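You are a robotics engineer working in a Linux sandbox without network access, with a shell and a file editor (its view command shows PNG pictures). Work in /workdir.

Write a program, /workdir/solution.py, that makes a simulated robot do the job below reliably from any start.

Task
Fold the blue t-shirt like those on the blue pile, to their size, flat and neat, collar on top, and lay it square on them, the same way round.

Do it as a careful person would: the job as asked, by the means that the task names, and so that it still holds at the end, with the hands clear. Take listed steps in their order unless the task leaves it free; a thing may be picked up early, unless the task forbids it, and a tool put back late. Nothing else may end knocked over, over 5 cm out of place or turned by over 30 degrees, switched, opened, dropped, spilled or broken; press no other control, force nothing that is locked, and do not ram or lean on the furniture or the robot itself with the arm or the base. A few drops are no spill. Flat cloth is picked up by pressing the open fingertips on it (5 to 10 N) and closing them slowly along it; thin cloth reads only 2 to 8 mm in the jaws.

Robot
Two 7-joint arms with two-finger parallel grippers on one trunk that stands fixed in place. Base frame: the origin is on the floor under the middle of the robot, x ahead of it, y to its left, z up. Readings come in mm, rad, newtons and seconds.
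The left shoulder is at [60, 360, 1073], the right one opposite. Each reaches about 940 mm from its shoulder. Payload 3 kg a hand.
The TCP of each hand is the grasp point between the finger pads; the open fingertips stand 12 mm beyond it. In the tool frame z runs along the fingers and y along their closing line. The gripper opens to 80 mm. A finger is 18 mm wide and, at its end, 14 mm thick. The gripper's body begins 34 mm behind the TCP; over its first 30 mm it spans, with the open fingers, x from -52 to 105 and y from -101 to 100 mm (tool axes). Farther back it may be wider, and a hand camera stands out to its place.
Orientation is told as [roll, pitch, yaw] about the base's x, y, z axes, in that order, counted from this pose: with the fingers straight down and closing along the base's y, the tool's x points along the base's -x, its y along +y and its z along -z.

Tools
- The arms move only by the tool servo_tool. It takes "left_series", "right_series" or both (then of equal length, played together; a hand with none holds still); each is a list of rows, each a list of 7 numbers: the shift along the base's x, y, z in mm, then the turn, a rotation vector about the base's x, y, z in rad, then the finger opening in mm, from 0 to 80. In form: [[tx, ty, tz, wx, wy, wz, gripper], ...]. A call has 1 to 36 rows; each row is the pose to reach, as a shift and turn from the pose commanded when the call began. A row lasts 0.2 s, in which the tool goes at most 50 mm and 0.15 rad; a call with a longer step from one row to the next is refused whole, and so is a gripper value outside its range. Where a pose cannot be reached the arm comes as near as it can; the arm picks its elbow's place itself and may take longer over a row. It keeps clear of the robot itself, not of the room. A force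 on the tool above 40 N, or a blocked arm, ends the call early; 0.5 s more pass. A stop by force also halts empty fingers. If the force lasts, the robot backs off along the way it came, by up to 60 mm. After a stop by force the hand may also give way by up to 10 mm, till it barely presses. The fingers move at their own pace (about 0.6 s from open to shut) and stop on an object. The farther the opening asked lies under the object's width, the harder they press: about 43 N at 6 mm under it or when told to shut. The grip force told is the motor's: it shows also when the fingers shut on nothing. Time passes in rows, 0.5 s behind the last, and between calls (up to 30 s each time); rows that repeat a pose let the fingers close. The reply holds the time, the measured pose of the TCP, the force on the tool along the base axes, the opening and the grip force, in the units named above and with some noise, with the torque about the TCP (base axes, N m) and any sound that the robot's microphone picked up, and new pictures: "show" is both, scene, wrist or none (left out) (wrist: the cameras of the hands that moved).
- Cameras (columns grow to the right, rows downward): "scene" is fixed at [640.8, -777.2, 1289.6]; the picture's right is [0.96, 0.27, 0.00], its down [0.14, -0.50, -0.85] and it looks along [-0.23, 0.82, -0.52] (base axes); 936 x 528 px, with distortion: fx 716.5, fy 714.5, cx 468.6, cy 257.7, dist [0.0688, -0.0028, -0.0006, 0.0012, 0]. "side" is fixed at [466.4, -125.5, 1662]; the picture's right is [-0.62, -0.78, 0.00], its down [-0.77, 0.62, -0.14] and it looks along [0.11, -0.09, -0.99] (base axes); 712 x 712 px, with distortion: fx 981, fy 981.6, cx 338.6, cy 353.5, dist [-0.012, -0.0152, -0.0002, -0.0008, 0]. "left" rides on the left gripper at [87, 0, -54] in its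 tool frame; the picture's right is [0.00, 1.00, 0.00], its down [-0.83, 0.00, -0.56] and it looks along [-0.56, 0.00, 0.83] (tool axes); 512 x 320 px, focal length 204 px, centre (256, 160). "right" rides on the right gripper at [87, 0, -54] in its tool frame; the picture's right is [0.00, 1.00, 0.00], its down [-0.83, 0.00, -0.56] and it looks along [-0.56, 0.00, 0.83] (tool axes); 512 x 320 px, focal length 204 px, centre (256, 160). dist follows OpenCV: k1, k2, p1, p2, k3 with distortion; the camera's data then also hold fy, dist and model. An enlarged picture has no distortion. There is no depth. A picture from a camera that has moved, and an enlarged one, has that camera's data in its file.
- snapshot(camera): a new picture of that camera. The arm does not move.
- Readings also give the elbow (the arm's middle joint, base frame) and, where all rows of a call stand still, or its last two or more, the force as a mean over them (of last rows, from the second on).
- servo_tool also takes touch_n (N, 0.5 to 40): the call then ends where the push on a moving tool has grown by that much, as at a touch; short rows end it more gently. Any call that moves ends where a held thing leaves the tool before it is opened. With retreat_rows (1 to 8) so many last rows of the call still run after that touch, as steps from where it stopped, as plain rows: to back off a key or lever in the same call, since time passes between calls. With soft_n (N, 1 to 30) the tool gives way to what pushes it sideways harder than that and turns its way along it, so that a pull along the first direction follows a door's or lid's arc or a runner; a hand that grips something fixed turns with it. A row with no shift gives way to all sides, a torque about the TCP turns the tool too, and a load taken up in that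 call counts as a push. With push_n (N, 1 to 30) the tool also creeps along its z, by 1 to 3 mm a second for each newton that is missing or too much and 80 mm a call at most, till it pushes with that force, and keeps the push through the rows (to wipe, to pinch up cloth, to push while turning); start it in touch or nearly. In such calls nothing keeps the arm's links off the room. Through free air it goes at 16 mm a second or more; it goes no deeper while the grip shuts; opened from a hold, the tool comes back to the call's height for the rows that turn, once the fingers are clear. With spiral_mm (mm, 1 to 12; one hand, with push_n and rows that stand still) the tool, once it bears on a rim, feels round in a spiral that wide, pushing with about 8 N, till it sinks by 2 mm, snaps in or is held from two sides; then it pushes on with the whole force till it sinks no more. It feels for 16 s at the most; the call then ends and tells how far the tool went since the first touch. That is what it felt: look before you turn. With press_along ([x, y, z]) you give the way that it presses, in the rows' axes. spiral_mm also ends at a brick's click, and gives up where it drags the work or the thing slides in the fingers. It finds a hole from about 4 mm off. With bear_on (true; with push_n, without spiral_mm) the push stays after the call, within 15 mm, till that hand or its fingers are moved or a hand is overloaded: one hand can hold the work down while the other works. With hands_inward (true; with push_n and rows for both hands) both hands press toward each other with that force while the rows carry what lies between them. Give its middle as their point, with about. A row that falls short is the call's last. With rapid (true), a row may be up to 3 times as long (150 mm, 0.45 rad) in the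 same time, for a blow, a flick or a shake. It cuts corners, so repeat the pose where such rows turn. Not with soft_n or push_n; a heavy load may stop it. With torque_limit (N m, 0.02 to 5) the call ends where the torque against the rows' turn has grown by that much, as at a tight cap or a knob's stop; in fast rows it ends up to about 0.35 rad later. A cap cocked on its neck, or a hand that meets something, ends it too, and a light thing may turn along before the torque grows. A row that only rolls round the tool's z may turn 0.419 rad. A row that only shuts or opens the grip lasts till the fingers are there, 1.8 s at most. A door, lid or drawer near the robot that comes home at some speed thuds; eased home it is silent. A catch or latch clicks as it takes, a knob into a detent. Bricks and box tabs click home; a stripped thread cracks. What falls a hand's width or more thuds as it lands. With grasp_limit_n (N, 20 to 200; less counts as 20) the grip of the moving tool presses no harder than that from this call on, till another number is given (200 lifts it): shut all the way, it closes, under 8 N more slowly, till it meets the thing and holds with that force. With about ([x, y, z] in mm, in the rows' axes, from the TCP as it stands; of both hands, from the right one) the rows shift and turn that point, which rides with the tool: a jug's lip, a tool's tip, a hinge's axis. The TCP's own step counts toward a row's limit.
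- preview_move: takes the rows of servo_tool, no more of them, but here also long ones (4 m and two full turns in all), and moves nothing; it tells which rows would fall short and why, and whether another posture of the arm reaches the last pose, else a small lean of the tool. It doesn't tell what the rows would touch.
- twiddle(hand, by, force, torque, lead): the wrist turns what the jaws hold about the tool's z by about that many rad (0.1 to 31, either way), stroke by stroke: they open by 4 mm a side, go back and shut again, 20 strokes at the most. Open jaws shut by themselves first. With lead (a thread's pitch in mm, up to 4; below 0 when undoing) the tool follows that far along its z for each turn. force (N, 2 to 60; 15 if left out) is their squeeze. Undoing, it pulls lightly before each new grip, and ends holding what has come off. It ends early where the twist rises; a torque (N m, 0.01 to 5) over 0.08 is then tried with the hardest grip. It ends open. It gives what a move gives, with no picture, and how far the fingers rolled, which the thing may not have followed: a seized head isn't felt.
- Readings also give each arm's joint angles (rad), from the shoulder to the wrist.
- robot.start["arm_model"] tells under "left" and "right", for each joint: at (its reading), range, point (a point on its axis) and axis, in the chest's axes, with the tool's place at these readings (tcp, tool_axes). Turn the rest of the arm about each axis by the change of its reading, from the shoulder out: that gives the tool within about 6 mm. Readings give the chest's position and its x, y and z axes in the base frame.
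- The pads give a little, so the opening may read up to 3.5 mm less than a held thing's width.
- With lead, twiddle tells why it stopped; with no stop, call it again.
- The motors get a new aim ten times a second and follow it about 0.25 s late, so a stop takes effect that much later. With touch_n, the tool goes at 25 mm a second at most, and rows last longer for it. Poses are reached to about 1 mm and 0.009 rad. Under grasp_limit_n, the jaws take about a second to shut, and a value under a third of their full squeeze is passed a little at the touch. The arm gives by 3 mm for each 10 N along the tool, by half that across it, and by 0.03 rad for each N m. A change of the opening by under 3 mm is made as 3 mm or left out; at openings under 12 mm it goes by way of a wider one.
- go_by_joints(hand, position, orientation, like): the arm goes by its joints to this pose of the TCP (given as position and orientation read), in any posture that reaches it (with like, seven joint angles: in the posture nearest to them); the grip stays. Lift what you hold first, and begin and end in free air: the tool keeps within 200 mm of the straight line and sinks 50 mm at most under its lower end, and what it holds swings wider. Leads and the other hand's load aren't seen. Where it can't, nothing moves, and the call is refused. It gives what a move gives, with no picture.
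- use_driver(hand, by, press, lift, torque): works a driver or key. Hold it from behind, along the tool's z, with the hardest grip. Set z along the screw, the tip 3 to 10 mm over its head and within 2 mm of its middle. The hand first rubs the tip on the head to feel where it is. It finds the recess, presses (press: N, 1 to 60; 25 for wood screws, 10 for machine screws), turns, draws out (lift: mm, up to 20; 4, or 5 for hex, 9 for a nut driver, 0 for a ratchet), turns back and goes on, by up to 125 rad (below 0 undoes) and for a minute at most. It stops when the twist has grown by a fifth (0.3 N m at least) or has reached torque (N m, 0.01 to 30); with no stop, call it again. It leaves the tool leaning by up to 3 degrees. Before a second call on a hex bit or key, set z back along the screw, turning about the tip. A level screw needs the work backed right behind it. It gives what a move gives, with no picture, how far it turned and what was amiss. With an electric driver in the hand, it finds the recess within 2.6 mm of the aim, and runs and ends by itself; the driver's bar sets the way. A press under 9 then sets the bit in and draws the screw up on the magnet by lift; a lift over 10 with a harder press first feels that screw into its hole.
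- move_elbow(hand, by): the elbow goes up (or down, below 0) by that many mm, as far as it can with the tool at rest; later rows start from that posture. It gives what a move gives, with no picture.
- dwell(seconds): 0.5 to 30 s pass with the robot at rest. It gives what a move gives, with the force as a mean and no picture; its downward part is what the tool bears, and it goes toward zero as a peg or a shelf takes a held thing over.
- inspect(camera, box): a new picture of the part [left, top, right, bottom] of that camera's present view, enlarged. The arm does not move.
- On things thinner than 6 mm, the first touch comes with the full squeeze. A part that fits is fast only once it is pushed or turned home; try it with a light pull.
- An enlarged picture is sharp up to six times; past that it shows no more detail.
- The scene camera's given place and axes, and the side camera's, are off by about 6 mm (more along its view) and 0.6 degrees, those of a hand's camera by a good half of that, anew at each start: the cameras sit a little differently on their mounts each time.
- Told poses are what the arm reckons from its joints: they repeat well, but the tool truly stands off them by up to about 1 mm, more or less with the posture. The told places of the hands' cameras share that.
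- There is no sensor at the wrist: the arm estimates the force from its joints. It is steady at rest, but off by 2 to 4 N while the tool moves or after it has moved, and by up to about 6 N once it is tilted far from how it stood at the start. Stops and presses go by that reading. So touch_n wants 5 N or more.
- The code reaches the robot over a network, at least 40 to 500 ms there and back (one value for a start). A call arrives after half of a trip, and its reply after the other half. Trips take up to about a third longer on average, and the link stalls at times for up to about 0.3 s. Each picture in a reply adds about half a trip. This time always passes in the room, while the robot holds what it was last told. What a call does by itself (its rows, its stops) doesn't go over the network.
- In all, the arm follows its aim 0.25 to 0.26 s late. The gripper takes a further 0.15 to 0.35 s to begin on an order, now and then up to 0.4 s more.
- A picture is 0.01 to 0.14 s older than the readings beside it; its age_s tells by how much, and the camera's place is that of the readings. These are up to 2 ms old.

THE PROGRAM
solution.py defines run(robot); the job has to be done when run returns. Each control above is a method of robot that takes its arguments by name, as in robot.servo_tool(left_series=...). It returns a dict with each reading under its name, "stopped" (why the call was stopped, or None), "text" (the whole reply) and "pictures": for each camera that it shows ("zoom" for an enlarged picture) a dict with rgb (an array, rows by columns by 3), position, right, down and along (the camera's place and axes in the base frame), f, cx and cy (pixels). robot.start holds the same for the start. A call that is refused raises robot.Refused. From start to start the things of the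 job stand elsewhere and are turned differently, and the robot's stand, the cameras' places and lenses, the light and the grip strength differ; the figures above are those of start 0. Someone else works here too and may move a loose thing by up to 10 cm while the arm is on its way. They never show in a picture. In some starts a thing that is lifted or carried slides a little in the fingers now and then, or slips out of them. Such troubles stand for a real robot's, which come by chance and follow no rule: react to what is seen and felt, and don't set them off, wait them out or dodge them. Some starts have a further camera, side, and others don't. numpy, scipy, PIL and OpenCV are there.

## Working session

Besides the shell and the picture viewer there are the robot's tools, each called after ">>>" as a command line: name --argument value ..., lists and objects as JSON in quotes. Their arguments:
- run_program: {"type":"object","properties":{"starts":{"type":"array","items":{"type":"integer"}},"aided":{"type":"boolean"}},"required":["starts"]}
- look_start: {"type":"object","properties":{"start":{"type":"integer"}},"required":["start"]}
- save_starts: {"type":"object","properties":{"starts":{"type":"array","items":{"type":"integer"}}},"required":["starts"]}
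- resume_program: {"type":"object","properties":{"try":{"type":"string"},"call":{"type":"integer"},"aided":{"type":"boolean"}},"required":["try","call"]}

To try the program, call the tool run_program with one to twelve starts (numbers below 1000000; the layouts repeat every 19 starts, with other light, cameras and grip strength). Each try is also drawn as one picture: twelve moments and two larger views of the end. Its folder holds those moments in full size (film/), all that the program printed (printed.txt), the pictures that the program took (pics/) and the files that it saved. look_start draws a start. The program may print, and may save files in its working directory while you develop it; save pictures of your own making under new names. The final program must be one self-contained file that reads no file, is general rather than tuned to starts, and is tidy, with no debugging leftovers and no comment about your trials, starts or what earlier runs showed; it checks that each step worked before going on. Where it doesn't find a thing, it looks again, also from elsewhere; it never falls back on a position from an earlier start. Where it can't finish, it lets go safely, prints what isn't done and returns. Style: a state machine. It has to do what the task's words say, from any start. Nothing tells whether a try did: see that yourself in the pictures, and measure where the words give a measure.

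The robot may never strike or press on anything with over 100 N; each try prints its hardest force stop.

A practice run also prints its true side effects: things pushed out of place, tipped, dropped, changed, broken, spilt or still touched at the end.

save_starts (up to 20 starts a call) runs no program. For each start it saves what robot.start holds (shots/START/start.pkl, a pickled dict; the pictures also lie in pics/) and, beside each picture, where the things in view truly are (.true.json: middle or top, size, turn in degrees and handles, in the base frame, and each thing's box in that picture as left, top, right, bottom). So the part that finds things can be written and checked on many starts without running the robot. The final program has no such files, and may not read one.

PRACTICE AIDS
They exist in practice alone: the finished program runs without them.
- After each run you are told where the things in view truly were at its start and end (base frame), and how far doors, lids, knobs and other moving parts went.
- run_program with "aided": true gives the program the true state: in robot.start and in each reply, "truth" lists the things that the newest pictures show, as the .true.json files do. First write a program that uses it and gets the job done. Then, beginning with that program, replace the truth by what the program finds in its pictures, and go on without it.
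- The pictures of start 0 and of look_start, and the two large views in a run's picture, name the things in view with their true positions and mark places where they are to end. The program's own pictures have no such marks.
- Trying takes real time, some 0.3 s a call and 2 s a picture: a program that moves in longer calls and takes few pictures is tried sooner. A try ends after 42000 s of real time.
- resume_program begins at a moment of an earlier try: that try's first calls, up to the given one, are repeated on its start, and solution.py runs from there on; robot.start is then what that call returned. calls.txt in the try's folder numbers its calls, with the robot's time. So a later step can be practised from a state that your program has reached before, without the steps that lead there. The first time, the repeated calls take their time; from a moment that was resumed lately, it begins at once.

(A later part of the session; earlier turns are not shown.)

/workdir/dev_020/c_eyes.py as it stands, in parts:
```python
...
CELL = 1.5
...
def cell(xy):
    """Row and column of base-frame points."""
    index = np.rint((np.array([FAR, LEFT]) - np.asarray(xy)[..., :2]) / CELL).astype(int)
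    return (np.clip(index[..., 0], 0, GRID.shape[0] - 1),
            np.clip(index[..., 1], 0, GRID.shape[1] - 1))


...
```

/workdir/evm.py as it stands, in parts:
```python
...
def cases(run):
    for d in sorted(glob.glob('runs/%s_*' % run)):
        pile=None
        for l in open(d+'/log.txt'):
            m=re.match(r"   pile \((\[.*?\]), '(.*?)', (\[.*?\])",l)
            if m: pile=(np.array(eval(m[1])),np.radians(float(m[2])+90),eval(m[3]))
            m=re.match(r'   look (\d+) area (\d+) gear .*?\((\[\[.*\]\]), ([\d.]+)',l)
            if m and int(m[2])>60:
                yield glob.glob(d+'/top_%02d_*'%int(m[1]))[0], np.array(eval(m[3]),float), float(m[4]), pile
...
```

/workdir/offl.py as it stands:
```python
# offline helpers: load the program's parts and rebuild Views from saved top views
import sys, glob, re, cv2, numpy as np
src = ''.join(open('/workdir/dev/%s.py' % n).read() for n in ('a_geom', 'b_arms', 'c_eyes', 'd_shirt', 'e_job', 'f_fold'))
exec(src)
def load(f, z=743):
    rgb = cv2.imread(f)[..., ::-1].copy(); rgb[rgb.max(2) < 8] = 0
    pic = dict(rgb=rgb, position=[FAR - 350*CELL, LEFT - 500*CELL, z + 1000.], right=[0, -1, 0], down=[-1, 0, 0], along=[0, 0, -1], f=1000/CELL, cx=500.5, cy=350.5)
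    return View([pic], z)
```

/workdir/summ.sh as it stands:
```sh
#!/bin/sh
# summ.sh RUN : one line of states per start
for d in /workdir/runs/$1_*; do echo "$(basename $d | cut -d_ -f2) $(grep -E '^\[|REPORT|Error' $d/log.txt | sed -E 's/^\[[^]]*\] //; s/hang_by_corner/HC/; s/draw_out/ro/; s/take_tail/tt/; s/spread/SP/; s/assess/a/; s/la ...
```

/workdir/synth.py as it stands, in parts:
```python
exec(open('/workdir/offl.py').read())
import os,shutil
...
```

```bash
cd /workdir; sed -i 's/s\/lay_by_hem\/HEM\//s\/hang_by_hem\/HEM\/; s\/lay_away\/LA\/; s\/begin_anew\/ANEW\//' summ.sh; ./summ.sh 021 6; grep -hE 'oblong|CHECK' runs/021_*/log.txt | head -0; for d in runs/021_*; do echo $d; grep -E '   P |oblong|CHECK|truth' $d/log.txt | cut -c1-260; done
```

```text
start57   a HC ro tt ro tt SP a HC ro tt ro tt SP a SP a SP a HC ro tt SP a HC ro  [6596/408 #142]
start58   a HC ro tt ro tt SP a SP a HEM LA a FS FS FS FH PUT check  [5655/391 #143]
start59   a HC ro tt ro tt SP a SP a HEM LA a FS FS FS FH PUT check  [5950/409 #140]
start61   a HC ro tt ro tt SP a HEM LA a FS FS FS FH FH FH ANEW a SP recover a SP recover a SP a SP a SP  [6095/503 #171]
   !! #134 left hand out of reach, approached as far as the arm can: row 21 (row 21: the arm would meet the other arm; short by 24.0 mm and 0.052 rad)
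   !! #135 left hand out of reach, approached as far as the arm can: row 5 (row 5: the arm would meet the other arm; short by 13.0 mm and 0.0 rad)
   !! #140 left hand out of reach, approached as far as the arm can: row 21 (row 21: the arm would meet the other arm; short by 13.0 mm and 0.017 rad)
   !! #141 left hand out of reach, approached as far as the arm can: row 5 (row 5: the arm would meet the other arm; short by 15.0 mm and 0.0 rad)
start64   a HC ro tt ro tt SP tt SP tt SP tt SP tt SP tt SP tt SP tt SP tt SP tt SP tt SP tt SP tt SP tt SP tt SP tt SP tt SP tt SP tt SP tt SP tt SP tt SP tt SP tt SP tt SP tt SP tt SP tt SP tt SP tt SP tt SP tt SP tt SP tt SP tt SP tt SP tt SP  [6592/352 #260]
   !! #45 left hand out of reach, approached as far as the arm can: row 4 (row 4: the arm would meet the other arm; short by 12.0 mm and 0.035 rad)
   !! #51 left hand out of reach, approached as far as the arm can: row 4 (row 4: the arm would meet the other arm; short by 11.0 mm and 0.035 rad)
   !! #57 left hand out of reach, approached as far as the arm can: row 5 (row 5: the arm would meet the other arm; short by 36.0 mm and 0.105 rad)
   !! #63 left hand out of reach, approached as far as the arm can: row 4 (row 4: the arm would meet the other arm; short by 11.0 mm and 0.035 rad)
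   !! #69 left hand out of reach, approached as far as the arm can: row 4 (row 4: the arm would meet the other arm; short by 11.0 mm and 0.035 rad)
   !! #75 left hand out of reach, approached as far as the arm can: row 4 (row 4: the arm would meet the other arm; short by 10.0 mm and 0.035 rad)
start65   a HC ro tt ro tt SP a SP a SP a HC ro tt ro a HC ro tt ro tt SP a HEM LA a FS  [6353/446 #151]
   !! #96 right hand out of reach, approached as far as the arm can: row 21 (row 21: joint 1 at its end (1 is at the shoulder); short by 11.0 mm and 0.07 rad)
start66   a HC ro tt ro tt SP a HEM LA a FS FS FS FH PUT ANEW a HC ro tt ro tt SP a SP  [6390/432 #159]
   !! #108 stopped in row 7 (right hand): the force on the tool passed its limit at 40 N (the readings are from after the stop); the commanded pose is now the measured on
   !! #109 stopped in row 6 (right hand): the force on the tool passed its limit at 47 N (the readings are from after the stop); the commanded pose is now the measured on
start68   a HC ro tt ro tt SP a SP a HEM LA a FS FS FS FH PUT check  [6003/409 #138]
start69   a HC ro tt ro tt SP a SP a HEM LA a FS FS FS FH PUT check  [6341/428 #143]
start72   a HC ro tt ro tt SP a SP a SP a HEM LA a FS FS FS FS FH FH PUT  [5918/439 #159]
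   !! #18 stopped in row 19 (left hand): the force on the tool passed its limit at 40 N (the readings are from after the stop); the commanded pose is now the measured one
   !! #72 stopped in row 7 (left hand): the force on the tool passed its limit at 106 N (the readings are from after the stop); the commanded pose is now the measured one
   !! #74 stopped in row 8 (left hand): the force on the tool passed its limit at 40 N (the readings are from after the stop); the commanded pose is now the measured one
   !! #145 stopped in row 6 (left hand): the arm was blocked (arm near the other arm); the commanded pose is now the measured one
start73   a HC ro tt ro tt SP a SP a SP a HC ro tt ro tt SP a SP a SP a HC ro tt SP  [6351/435 #155]
   !! #148 stopped in row 9 (right hand): the force on the tool passed its limit at 40 N (the readings are from after the stop); the commanded pose is now the measured on
start74   a HC ro tt ro tt SP recover a HC ro tt ro tt SP a SP a HEM SIDE a HEM  [6077/383 #125]
runs/021_start57
   truth [[515, -493, 753], [627, -381, 747], [618, -100, 741], [563, -272, 741], [711, -177, 743]] {'centre': [602.0, -280.0, 756.0], 'corners': [[493.0, -521.0, 748.0], [518.0, -536.0, 747.0], [703.0, -135.0, 758.0], [615.0, -89.0, 749.0]], 'top_z': 803.0, '
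runs/021_start58
   P hem 13
   P along 340
   P cone 8
   oblong L 436 W 204 B 214 fill 0.92 [378, -223] 0.05 87/-95 92/-99 98/-102 108/-103 105/-105 101/-95 92/-89 gear False
   P broad 60
   oblong L 231 W 211 B 217 fill 0.88 [507, -218] -0.04 108/-106 106/-107 106/-103 105/-101 103/-99 102/-77 96/-76 gear [86, 37]
   P deep 14
   truth [[661, 185, 798], [659, 96, 793], [654, 131, 792], [538, 199, 791], [682, 218, 787]] {'centre': [586.0, 156.0, 795.0], 'corners': [[470.0, 233.0, 798.0], [526.0, 28.0, 789.0], [716.0, 101.0, 796.0], [676.0, 268.0, 789.0]], 'top_z': 816.0, 'lies_open':
   truth [[661, 185, 798], [659, 96, 793], [654, 131, 792], [538, 199, 791], [682, 218, 787]] {'centre': [586.0, 156.0, 795.0], 'corners': [[470.0, 233.0, 798.0], [526.0, 28.0, 789.0], [716.0, 101.0, 796.0], [676.0, 268.0, 789.0]], 'top_z': 816.0, 'lies_open':
runs/021_start59
   P hem 8
   P along 320
   P cone 0
   oblong L 436 W 193 B 224 fill 0.93 [381, -57] 0.00 77/-83 94/-92 105/-96 101/-99 94/-98 95/-94 92/-100 gear False
   P broad 60
   oblong L 224 W 197 B 218 fill 0.92 [604, -55] 0.00 103/-98 100/-97 98/-99 99/-99 98/-115 99/-98 84/-86 gear [90, 6]
   P deep 22
   truth [[761, 270, 800], [758, 164, 790], [645, 253, 787], [730, 248, 789], [760, 204, 795]] {'centre': [675.0, 260.0, 794.0], 'corners': [[555.0, 209.0, 798.0], [741.0, 134.0, 787.0], [799.0, 326.0, 794.0], [625.0, 386.0, 796.0]], 'top_z': 816.0, 'lies_open
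   truth [[761, 270, 800], [758, 164, 790], [645, 253, 787], [730, 248, 789], [760, 204, 795]] {'centre': [675.0, 260.0, 794.0], 'corners': [[555.0, 209.0, 798.0], [741.0, 134.0, 787.0], [799.0, 326.0, 794.0], [625.0, 386.0, 796.0]], 'top_z': 816.0, 'lies_open
runs/021_start61
   P hem 13
   P along 320
   P cone 0
   oblong L 432 W 191 B 234 fill 0.94 [397, -186] -0.04 80/-85 89/-96 97/-97 104/-95 96/-89 92/-115 86/-114 gear False
   P broad 60
   oblong L 430 W 194 B 236 fill 0.94 [394, -185] -0.04 81/-86 91/-98 101/-97 106/-96 96/-90 91/-116 86/-114 gear False
   oblong L 433 W 195 B 237 fill 0.93 [384, -186] -0.04 79/-88 91/-99 101/-98 106/-97 97/-90 92/-114 87/-115 gear False
   truth [[693, -5, 742], [728, -316, 751], [445, -389, 751], [398, 82, 755], [492, -136, 746]] {'centre': [523.0, -151.0, 746.0], 'corners': [[391.0, 77.0, 748.0], [432.0, -397.0, 757.0], [728.0, -316.0, 751.0], [701.0, -13.0, 742.0]], 'top_z': 772.0, 'lies_o
runs/021_start64
   truth [[568, -273, 742], [506, -450, 789], [481, -451, 785], [479, -334, 741], [442, -424, 815]] {'centre': [472.0, -413.0, 768.0], 'corners': [[380.0, -407.0, 768.0], [456.0, -538.0, 791.0], [594.0, -298.0, 744.0], [474.0, -261.0, 750.0]], 'top_z': 823.0, 
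runs/021_start65
   P hem 8
   P along 360
   P cone 8
   truth [[776, -103, 752], [785, -223, 760], [506, -347, 747], [513, 5, 747], [383, -130, 742]] {'centre': [580.0, -142.0, 748.0], 'corners': [[367.0, -183.0, 742.0], [516.0, -350.0, 746.0], [802.0, -83.0, 746.0], [458.0, 42.0, 750.0]], 'top_z': 776.0, 'lies_
runs/021_start66
   P hem 13
   P along 340
   P cone 0
   oblong L 436 W 203 B 224 fill 0.93 [377, -32] 0.01 84/-88 93/-96 102/-101 107/-103 102/-100 96/-99 91/-104 gear False
   P broad 60
   oblong L 229 W 209 B 257 fill 0.90 [615, -30] 0.01 110/-103 135/-100 138/-101 112/-118 92/-110 86/-103 59/-86 gear [88, 16]
   truth [[665, 147, 742], [661, -142, 742], [389, -255, 744], [392, 224, 746], [457, -19, 746]] {'centre': [469.0, -7.0, 746.0], 'corners': [[372.0, 232.0, 754.0], [373.0, -259.0, 753.0], [662.0, -144.0, 752.0], [670.0, 146.0, 752.0]], 'top_z': 768.0, 'lies_o
runs/021_start68
   P hem 13
   P along 340
   P cone 0
   oblong L 435 W 198 B 223 fill 0.95 [455, -246] 0.05 88/-91 91/-100 95/-100 102/-100 105/-97 98/-93 92/-107 gear False
   P broad 60
   oblong L 246 W 199 B 234 fill 0.91 [537, -250] 0.06 99/-98 107/-99 100/-117 90/-126 85/-106 92/-80 93/-77 gear [97, 27]
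   P deep 14
   truth [[676, 143, 801], [644, 24, 803], [644, 56, 796], [604, 203, 766], [725, 126, 783]] {'centre': [605.0, 113.0, 795.0], 'corners': [[500.0, 24.0, 795.0], [712.0, 19.0, 792.0], [732.0, 193.0, 785.0], [530.0, 219.0, 790.0]], 'top_z': 820.0, 'lies_open': 0
   CHECK along [-20, -5] across [24, 0] gear [-2, 26]
   truth [[676, 143, 801], [644, 24, 803], [644, 56, 796], [604, 203, 766], [725, 126, 783]] {'centre': [605.0, 113.0, 795.0], 'corners': [[500.0, 24.0, 795.0], [712.0, 19.0, 792.0], [732.0, 193.0, 785.0], [530.0, 219.0, 790.0]], 'top_z': 820.0, 'lies_open': 0
runs/021_start69
   P hem 8
   P along 360
   P cone 8
   oblong L 439 W 212 B 222 fill 0.92 [498, -160] 0.08 90/-98 102/-105 108/-110 112/-108 105/-103 97/-96 88/-94 gear False
   P broad 60
   oblong L 222 W 215 B 229 fill 0.87 [570, -156] 0.07 105/-110 117/-108 111/-105 103/-102 100/-97 95/-93 82/-92 gear [76, 12]
   P deep 14
   truth [[799, 209, 796], [834, 146, 789], [754, 74, 794], [685, 242, 769], [827, 173, 783]] {'centre': [732.0, 145.0, 794.0], 'corners': [[614.0, 221.0, 787.0], [689.0, 14.0, 799.0], [863.0, 87.0, 792.0], [770.0, 283.0, 815.0]], 'top_z': 822.0, 'lies_open': 
   CHECK along [-1, 2] across [20, 37] gear [-3, -10]
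   truth [[799, 209, 796], [834, 146, 789], [754, 74, 794], [685, 242, 769], [827, 173, 783]] {'centre': [732.0, 145.0, 794.0], 'corners': [[614.0, 221.0, 787.0], [689.0, 14.0, 799.0], [863.0, 87.0, 792.0], [770.0, 283.0, 815.0]], 'top_z': 822.0, 'lies_open': 
runs/021_start72
   P hem 8
   P along 320
   P cone 8
   oblong L 435 W 198 B 215 fill 0.92 [367, -33] 0.06 90/-87 96/-97 100/-102 98/-100 96/-91 92/-106 99/-85 gear False
   P broad 60
   oblong L 437 W 207 B 226 fill 0.90 [365, -29] 0.06 87/-89 98/-99 105/-104 109/-103 99/-96 87/-117 89/-85 gear False
   oblong L 231 W 205 B 223 fill 0.87 [591, -11] -0.02 103/-104 103/-96 102/-100 99/-113 102/-106 92/-92 93/-78 gear [87, 20]
   P deep 14
   truth [[539, 360, 808], [524, 195, 788], [511, 266, 789], [458, 377, 792], [577, 309, 785]] {'centre': [467.0, 295.0, 796.0], 'corners': [[379.0, 406.0, 789.0], [379.0, 198.0, 789.0], [568.0, 201.0, 790.0], [558.0, 394.0, 794.0]], 'top_z': 820.0, 'lies_open
runs/021_start73
   truth [[422, -573, 752], [568, -417, 742], [446, -121, 741], [552, -318, 745], [382, -141, 749]] {'centre': [415.0, -307.0, 749.0], 'corners': [[326.0, -115.0, 741.0], [386.0, -558.0, 753.0], [581.0, -401.0, 744.0], [458.0, -122.0, 749.0]], 'top_z': 781.0, 
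runs/021_start74
   P hem 13
   truth [[627, -81, 752], [708, -388, 750], [465, -350, 748], [523, 12, 741], [412, -197, 727]] {'centre': [576.0, -198.0, 748.0], 'corners': [[479.0, 6.0, 750.0], [480.0, -391.0, 751.0], [708.0, -388.0, 750.0], [700.0, -84.0, 757.0]], 'top_z': 777.0, 'lies_o
```

```bash
cd /workdir; cat > fold.py <<'E'
# fold.py RUN starts... : per start the flat shirt, each fold view, the packet and the end, in one row
exec(open('/workdir/offl.py').read())
rows=[]; N=int(__import__('os').environ.get('N',6)); W=int(__import__('os').environ.get('W',310))
for s in sys.argv[2:]:
    d='runs/%s_start%s'%(sys.argv[1],s); L=open(d+'/log.txt').read()
    m=list(re.finditer(r'look (\d+) area[^\n]*\n   flat True fit \S+ \(\[(\S+), (\S+)\]',L))
    if not m: continue
    m=m[-1] if 'LAST' in __import__('os').environ else m[0]; k0=int(m[1]); c=np.array([float(m[2])+205,float(m[3])])
    pile=eval(re.findall(r'pile \((\[.*?\])',L)[1]); looks={int(a) for a in re.findall(r'look (\d+) area',L)}
    ims=[]
    for f in sorted(glob.glob(d+'/top_*')):
        k=int(f.split('top_')[1][:2])
        if k<k0 or (k not in looks and 'put_on' not in f): continue
        cc,r=(c,250) if k in looks else (pile,170)
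        im=cv2.imread(f); i,j=cell(cc); R=int(r/CELL); im=cv2.copyMakeBorder(im,R,R,R,R,0)[i:i+2*R,j:j+2*R]
        im=cv2.resize(cv2.convertScaleAbs(im,alpha=min(2,105/max(1,np.median(im)))),(W,W),interpolation=cv2.INTER_AREA)
        cv2.putText(im,'%s/%02d'%(s,k),(3,14),0,.5,(0,255,255),1); ims.append(im)
    ims=ims[:N]; rows.append(np.hstack(ims+[np.zeros((W,W,3),'u1')]*(N-len(ims))))
cv2.imwrite('v/a.jpg',np.vstack(rows),[1,90])
E
N=5 W=370 python3 fold.py 021 58 59 68 69
```

```text
(no output)
```

View /workdir/v/a.jpg

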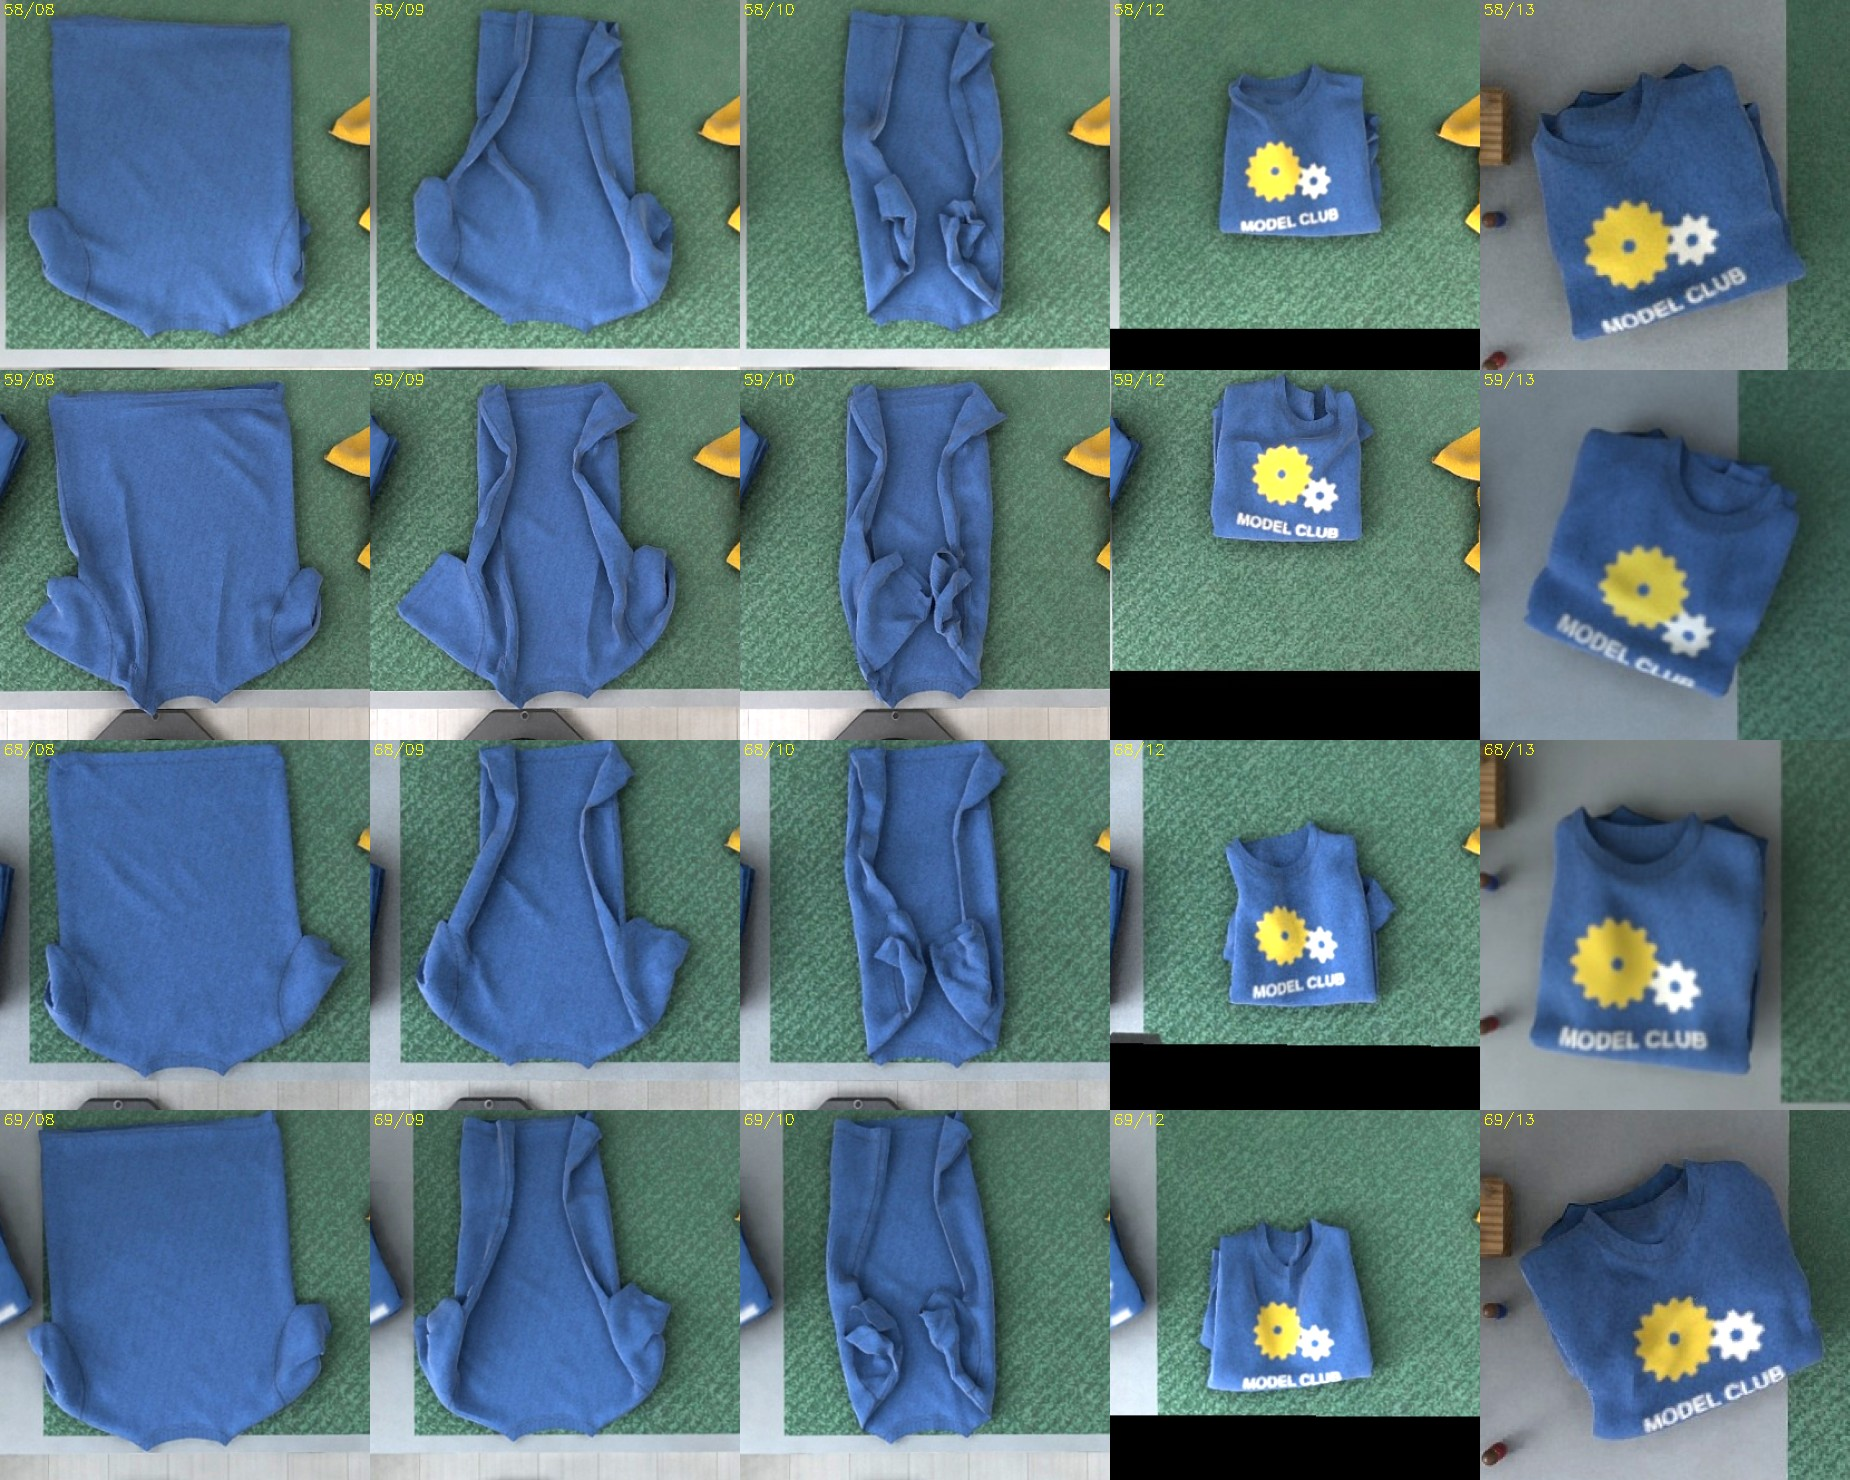

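```bash
cd /workdir; ls; wc -l dev/*.py
```

```text
__pycache__
dev
dev_014
dev_020
evh.py
evm.py
fake.py
fold.py
mk.sh
mont.py
offl.py
pics
runs
shots
side.py
solution.py
start0
summ.sh
synth.py
tmatch.py
tops.py
tv.py
v
zoomtop.py
   45 dev/a_geom.py
  265 dev/b_arms.py
  153 dev/base.py
  107 dev/c_eyes.py
  132 dev/d_shirt.py
   16 dev/e1.py
   12 dev/e2.py
   22 dev/e3.py
   27 dev/e4.py
   49 dev/e5.py
   15 dev/e6.py
   13 dev/e7.py
   25 dev/e8.py
  503 dev/e_job.py
  167 dev/f_fold.py
   22 dev/x_dev.py
   57 dev/x_exp.py
   63 dev/y_hooks.py
    2 dev/z_exp.py
 1695 total
```

```bash
cd /workdir; cat dev/a_geom.py dev/b_arms.py
```

```text
"""Spread a crumpled t-shirt, fold it and lay it on the pile of folded ones.

Lengths are in mm and angles in rad, in the robot's base frame.
"""
import cv2
import numpy as np
from scipy import ndimage as ndi
from scipy.spatial import cKDTree
from scipy.spatial.transform import Rotation

HANDS = ("left", "right")
SIDE = {"left": 1.0, "right": -1.0}
OTHER = {"left": "right", "right": "left"}


# ---------------------------------------------------------------- geometry

def unit(v):
    return np.asarray(v, float) / max(np.linalg.norm(v), 1e-9)


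def heading(a):
    return np.array([np.cos(a), np.sin(a)])


def angle(v):
    return float(np.arctan2(v[1], v[0]))


def wrap(a, period=2 * np.pi):
    return (a + period / 2) % period - period / 2


def turn(a):
    return np.array([[np.cos(a), -np.sin(a)], [np.sin(a), np.cos(a)]])


def dist(a, b):
    return float(np.linalg.norm(np.asarray(a) - np.asarray(b)))


def at(xy, z):
    return np.array([xy[0], xy[1], z], float)


# ---------------------------------------------------------------- arms
# A pose is [x, y, z, yaw, lean x, lean y, opening]; the fingertips lean from
# straight down along the lean vector.

DOWN = np.diag([-1.0, 1.0, -1.0])
CAMERA = np.array([87.0, 0.0, -54.0])
WRIST_RANGE = (265.0, 712.0)
UPPER_ARM, FOREARM = 327.0, 393.0
HAND_BALLS = np.array([[0, -50, -75, 52], [0, 0, -75, 52], [0, 50, -75, 52], [0, 0, -15, 25],
                       [87, 0, -54, 35], [0, 0, -150, 55], [0, 0, -215, 58]], float)
UNDERSIDE = np.array([[x, y, -34] for x in (-35, 35) for y in (-100, -50, 0, 50, 100)]
                     + [[-52, 0, -34], [105, 0, -34]], float)
FINGERTIPS = np.array([[x, y, 12] for x in (-9, 9) for y in (-30, 30)], float)
SIDESTEPS = np.array([[30, 0], [-30, 0], [0, 30], [0, -30]]) @ np.eye(2, 7)


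def shoulder(hand):
    return np.array([60.0, 360.0 * SIDE[hand], 1073.0])


def azimuth(hand, p):
    return angle(np.asarray(p)[:2] - shoulder(hand)[:2])


def tool_axes(pose):
    tilt = Rotation.from_rotvec([pose[5], -pose[4], 0]).as_matrix()
    spin = np.eye(3)
    spin[:2, :2] = turn(pose[3])
    return tilt @ spin @ DOWN


def wrist(hand, pose):
    z = tool_axes(pose)[:, 2]
    flange = pose[:3] - 207 * z
    back = shoulder(hand) - flange
    return flange + 88 * unit(back - z * (back @ z))


def stretch(hand, pose):
    return dist(wrist(hand, pose), shoulder(hand))


def yaw_range(hand, p):
    middle = azimuth(hand, p) - 0.785 * SIDE[hand]
    return middle - 2.65, middle + 2.65


def within_reach(hand, pose):
    """The pose with its yaw, its lean and at last its place changed as little as the arm needs."""
    pose = pose.copy()
    pose[3] = np.clip(pose[3], *yaw_range(hand, pose))
    outward = heading(azimuth(hand, pose))
    for _ in range(200):
        reach = stretch(hand, pose)
        if WRIST_RANGE[0] <= reach <= WRIST_RANGE[1]:
            break
        sign = np.sign(reach - WRIST_RANGE[1])
        if sign * pose[4:6] @ outward < 0.75:
            pose[4:6] += 0.01 * sign * outward
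        else:
            pose[:2] -= 2 * sign * outward
    return pose


def balls(hand, pose):
    """Spheres (x, y, z, radius) round the hand and the forearm."""
    low = wrist(hand, pose)
    line = unit(low - shoulder(hand))
    reach = stretch(hand, pose)
    along = (reach ** 2 + UPPER_ARM ** 2 - FOREARM ** 2) / (2 * reach)
    up = unit(np.array([0, 0, 1.0]) - line * line[2])
    elbow = shoulder(hand) + along * line + up * np.sqrt(max(UPPER_ARM ** 2 - along ** 2, 0))
    arm = [[*(low + (elbow - low) * t), 62 + 30 * t] for t in np.linspace(0, 1, 6)]
    centres = pose[:3] + HAND_BALLS[:, :3] @ tool_axes(pose).T
    return np.vstack([np.c_[centres, HAND_BALLS[:, 3]], arm])


def gap(a, b):
    apart = np.linalg.norm(a[:, None, :3] - b[None, :, :3], axis=2)
    return float((apart - a[:, None, 3] - b[None, :, 3]).min())


def arms_gap(poses):
    return gap(*(balls(h, poses[h]) for h in HANDS))


def sunk(pose, points, heights):
    """How far the lowest of these points of the hand lies under the things there."""
    placed = pose[:3] + points @ tool_axes(pose).T
    return max(0.0, np.max(heights(placed) - placed[:, 2]))


def yaw_to_close(hand, direction):
    """The handiest yaw at which the fingers close along a direction."""
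    usual = -SIDE[hand] * 1.7
    return usual + wrap(angle(direction) + np.pi / 2 - usual, np.pi)


def yaw_to_face(hand, direction):
    """The yaw at which the fingers close across a direction, with the camera behind them."""
    usual = -SIDE[hand] * np.pi / 2
    return usual + wrap(angle(direction) - usual)


def table_poses(hand, p, wish, slack, heights):
    """(cost, pose) for pinching at p with level fingertips, closing within slack of yaw wish."""
    found = []
    low, high = yaw_range(hand, p)
    for change in np.arange(-15, 16) * np.pi / 8:
        yaw, off = wish + change, abs(wrap(change, np.pi))
        if off > slack + 1e-6 or not low <= yaw <= high:
            continue
        for lean in (0, -0.2, 0.2, -0.4, -0.6, -0.7):
            pose = np.array([*p, yaw, *(lean * heading(yaw)), 40.0])
            if WRIST_RANGE[0] <= stretch(hand, pose) <= WRIST_RANGE[1]:
                deep = sunk(pose, np.vstack([UNDERSIDE, FINGERTIPS]), heights)
                if deep < 20:
                    strain = max(0.0, stretch(hand, pose) - 698) / 30
                    found.append((off + 0.15 * abs(change) + 1.5 * abs(lean) + deep / 10 + strain, pose))
    return sorted(found, key=lambda item: item[0])


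def plan_pinch(targets, slack, heights, fixed=None):
    """(cost, poses) for targets {hand: (point, yaw)}, or None if they cannot be met."""
    options = {h: [(c, pose, balls(h, pose))
                   for c, pose in table_poses(h, *targets[h], slack, heights)] for h in targets}
    for h, pose in (fixed or {}).items():
        options[h] = [(0.0, pose, balls(h, pose))]
    if not all(options.values()):
        return None
    if len(options) == 1:
        return next((found[0][0], {h: found[0][1]}) for h, found in options.items())
    best = None
    for left in options["left"]:
        for right in options["right"]:
            cost = left[0] + right[0]
            if best and cost >= best[0]:
                break
            clear = gap(left[2], right[2])
            cost += max(0.0, 60 - clear) / 30
            if clear >= 25 and (not best or cost < best[0]):
                poses = {"left": left[1], "right": right[1]}
                best = (cost, {h: poses[h] for h in targets})
    return best


def row_count(begin, end, step, swing=0.135):
    return int(np.ceil(max(dist(begin[:3], end[:3]) / step, dist(begin[3:6], end[3:6]) / swing)))


class Arms:
    """Moves the hands through waypoints and keeps the newest readings."""

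    def __init__(self, robot):
        self.robot = robot
        self.now = robot.start
        self.pose = {}
        for hand in HANDS:
            self.read_pose(hand, 80.0 if self.width(hand) > 16 else 0.0)

    def width(self, hand):
        return self.now[hand + "_grip_width"]

    def place(self, hand):
        return self.pose[hand][:3].copy()

    def read_pose(self, hand, opening):
        p = np.array(self.now[hand + "_position"], float)
        axes = Rotation.from_euler("xyz", self.now[hand + "_orientation"]).as_matrix() @ DOWN
        lean = unit(axes[:2, 2]) * np.arccos(np.clip(-axes[2, 2], -1, 1))
        spin = Rotation.from_rotvec([lean[1], -lean[0], 0]).as_matrix().T @ axes @ DOWN
        middle = np.mean(yaw_range(hand, p))
        self.pose[hand] = np.array([*p, middle + wrap(angle(spin[:2, 0]) - middle), *lean, opening])

    def rows(self, legs):
        """Poses of each moving hand, row by row, through legs [{hand: changes, options}]."""
        hands = [h for h in HANDS if any(h in leg for leg in legs)]
        aim = {h: self.pose[h].copy() for h in hands}
        rows = {h: [self.pose[h]] for h in hands}
        for leg in legs:
            begin = {h: aim[h].copy() for h in hands}
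            for h in hands:
                for key, part in (("p", slice(0, 3)), ("z", 2), ("yaw", 3), ("lean", slice(4, 6)),
                                  ("grip", 6)):
                    aim[h][part] = leg.get(h, {}).get(key, aim[h][part])
            count = max(leg.get("rows", 1), *(row_count(begin[h], aim[h], leg.get("step", 45)) for h in hands))
            for k in range(1, count + 1):
                ends = {h: within_reach(h, begin[h] + (aim[h] - begin[h]) * k / count) for h in hands}
                parts = max(1, *(row_count(rows[h][-1], ends[h], 49, 0.145) for h in hands))
                for h in hands:
                    rows[h] += list(np.linspace(rows[h][-1], ends[h], parts + 1)[1:])
        return {h: rows[h][1:] for h in hands}

    def move(self, *legs, **options):
        """Run the legs; False if the motion was cut short."""
        rows = self.rows(legs)
        for first in range(0, len(next(iter(rows.values()))), 36):
            series = {}
            for h in rows:
                base, part = self.pose[h], rows[h][first:first + 36]
                back = tool_axes(base).T
                series[h + "_series"] = [
                    [*(r[:3] - base[:3]).tolist(),
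                     *Rotation.from_matrix(tool_axes(r) @ back).as_rotvec().tolist(),
                     float(np.clip(r[6], 0, 80))] for r in part]
                self.pose[h] = part[-1]
            try:
                self.now = self.robot.servo_tool(show="none", **series, **options)
                short = bool(self.now["stopped"]) or "out of reach" in self.now["text"]
            except self.robot.Refused:
                short = True
            if short or "push_n" in options:
                for h in rows:
                    self.read_pose(h, self.pose[h][6])
            if short:
                return False
        return True

    def clearance(self, legs):
        """The least gap between the two arms on the way through the legs."""
        rows = self.rows(legs)
        count = len(next(iter(rows.values())))
        return min(arms_gap({**self.pose, **{h: rows[h][k] for h in rows}}) for k in range(count))

    def travel(self, goals, level):
        """Bring empty hands to their poses above the level, in an order that keeps them apart."""
        clear = {h: self.pose[h].copy() for h in HANDS}
        for hand in goals:
            clear[hand][2] = max(clear[hand][2], level)
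        for _ in range(8):
            if arms_gap(clear) < 70:
                clear = max(({**clear, h: clear[h] + step} for h in goals for step in SIDESTEPS), key=arms_gap)
        rise = {h: {"p": clear[h][:3]} for h in goals}
        to = {h: aim_at(goals[h]) for h in goals}
        aside = {h: aim_at(parked(h)) for h in goals}
        orders = [[to], [{h: to[h]} for h in goals], [{h: to[h]} for h in reversed(goals)],
                  [aside, to], [{h: aside[h]} for h in goals] + [to],
                  [{h: aside[h]} for h in reversed(goals)] + [to]]
        gaps = []
        for order in orders:
            gaps.append(self.clearance([rise, *order]))
            if gaps[-1] >= min(20, arms_gap(self.pose) - 3):
                break
        arrived = self.move(rise, *orders[int(np.argmax(gaps))])
        for hand in goals:
            self.raise_elbow(hand)
        return arrived

    def raise_elbow(self, hand):
        """Bring back an elbow that has wandered from above the arm."""
        if dist(self.now[hand + "_elbow"], balls(hand, self.pose[hand])[-1, :3]) > 110:
            try:
                self.now = self.robot.move_elbow(hand=hand, by=300)
            except self.robot.Refused:
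                pass


def aim_at(pose):
    return {"p": pose[:3], "yaw": pose[3], "lean": pose[4:6], "grip": pose[6]}


def parked(hand):
    return np.array([440.0, 600.0 * SIDE[hand], 1170.0, -SIDE[hand] * np.pi * 0.6, 0.0, 0.0, 80.0])
```

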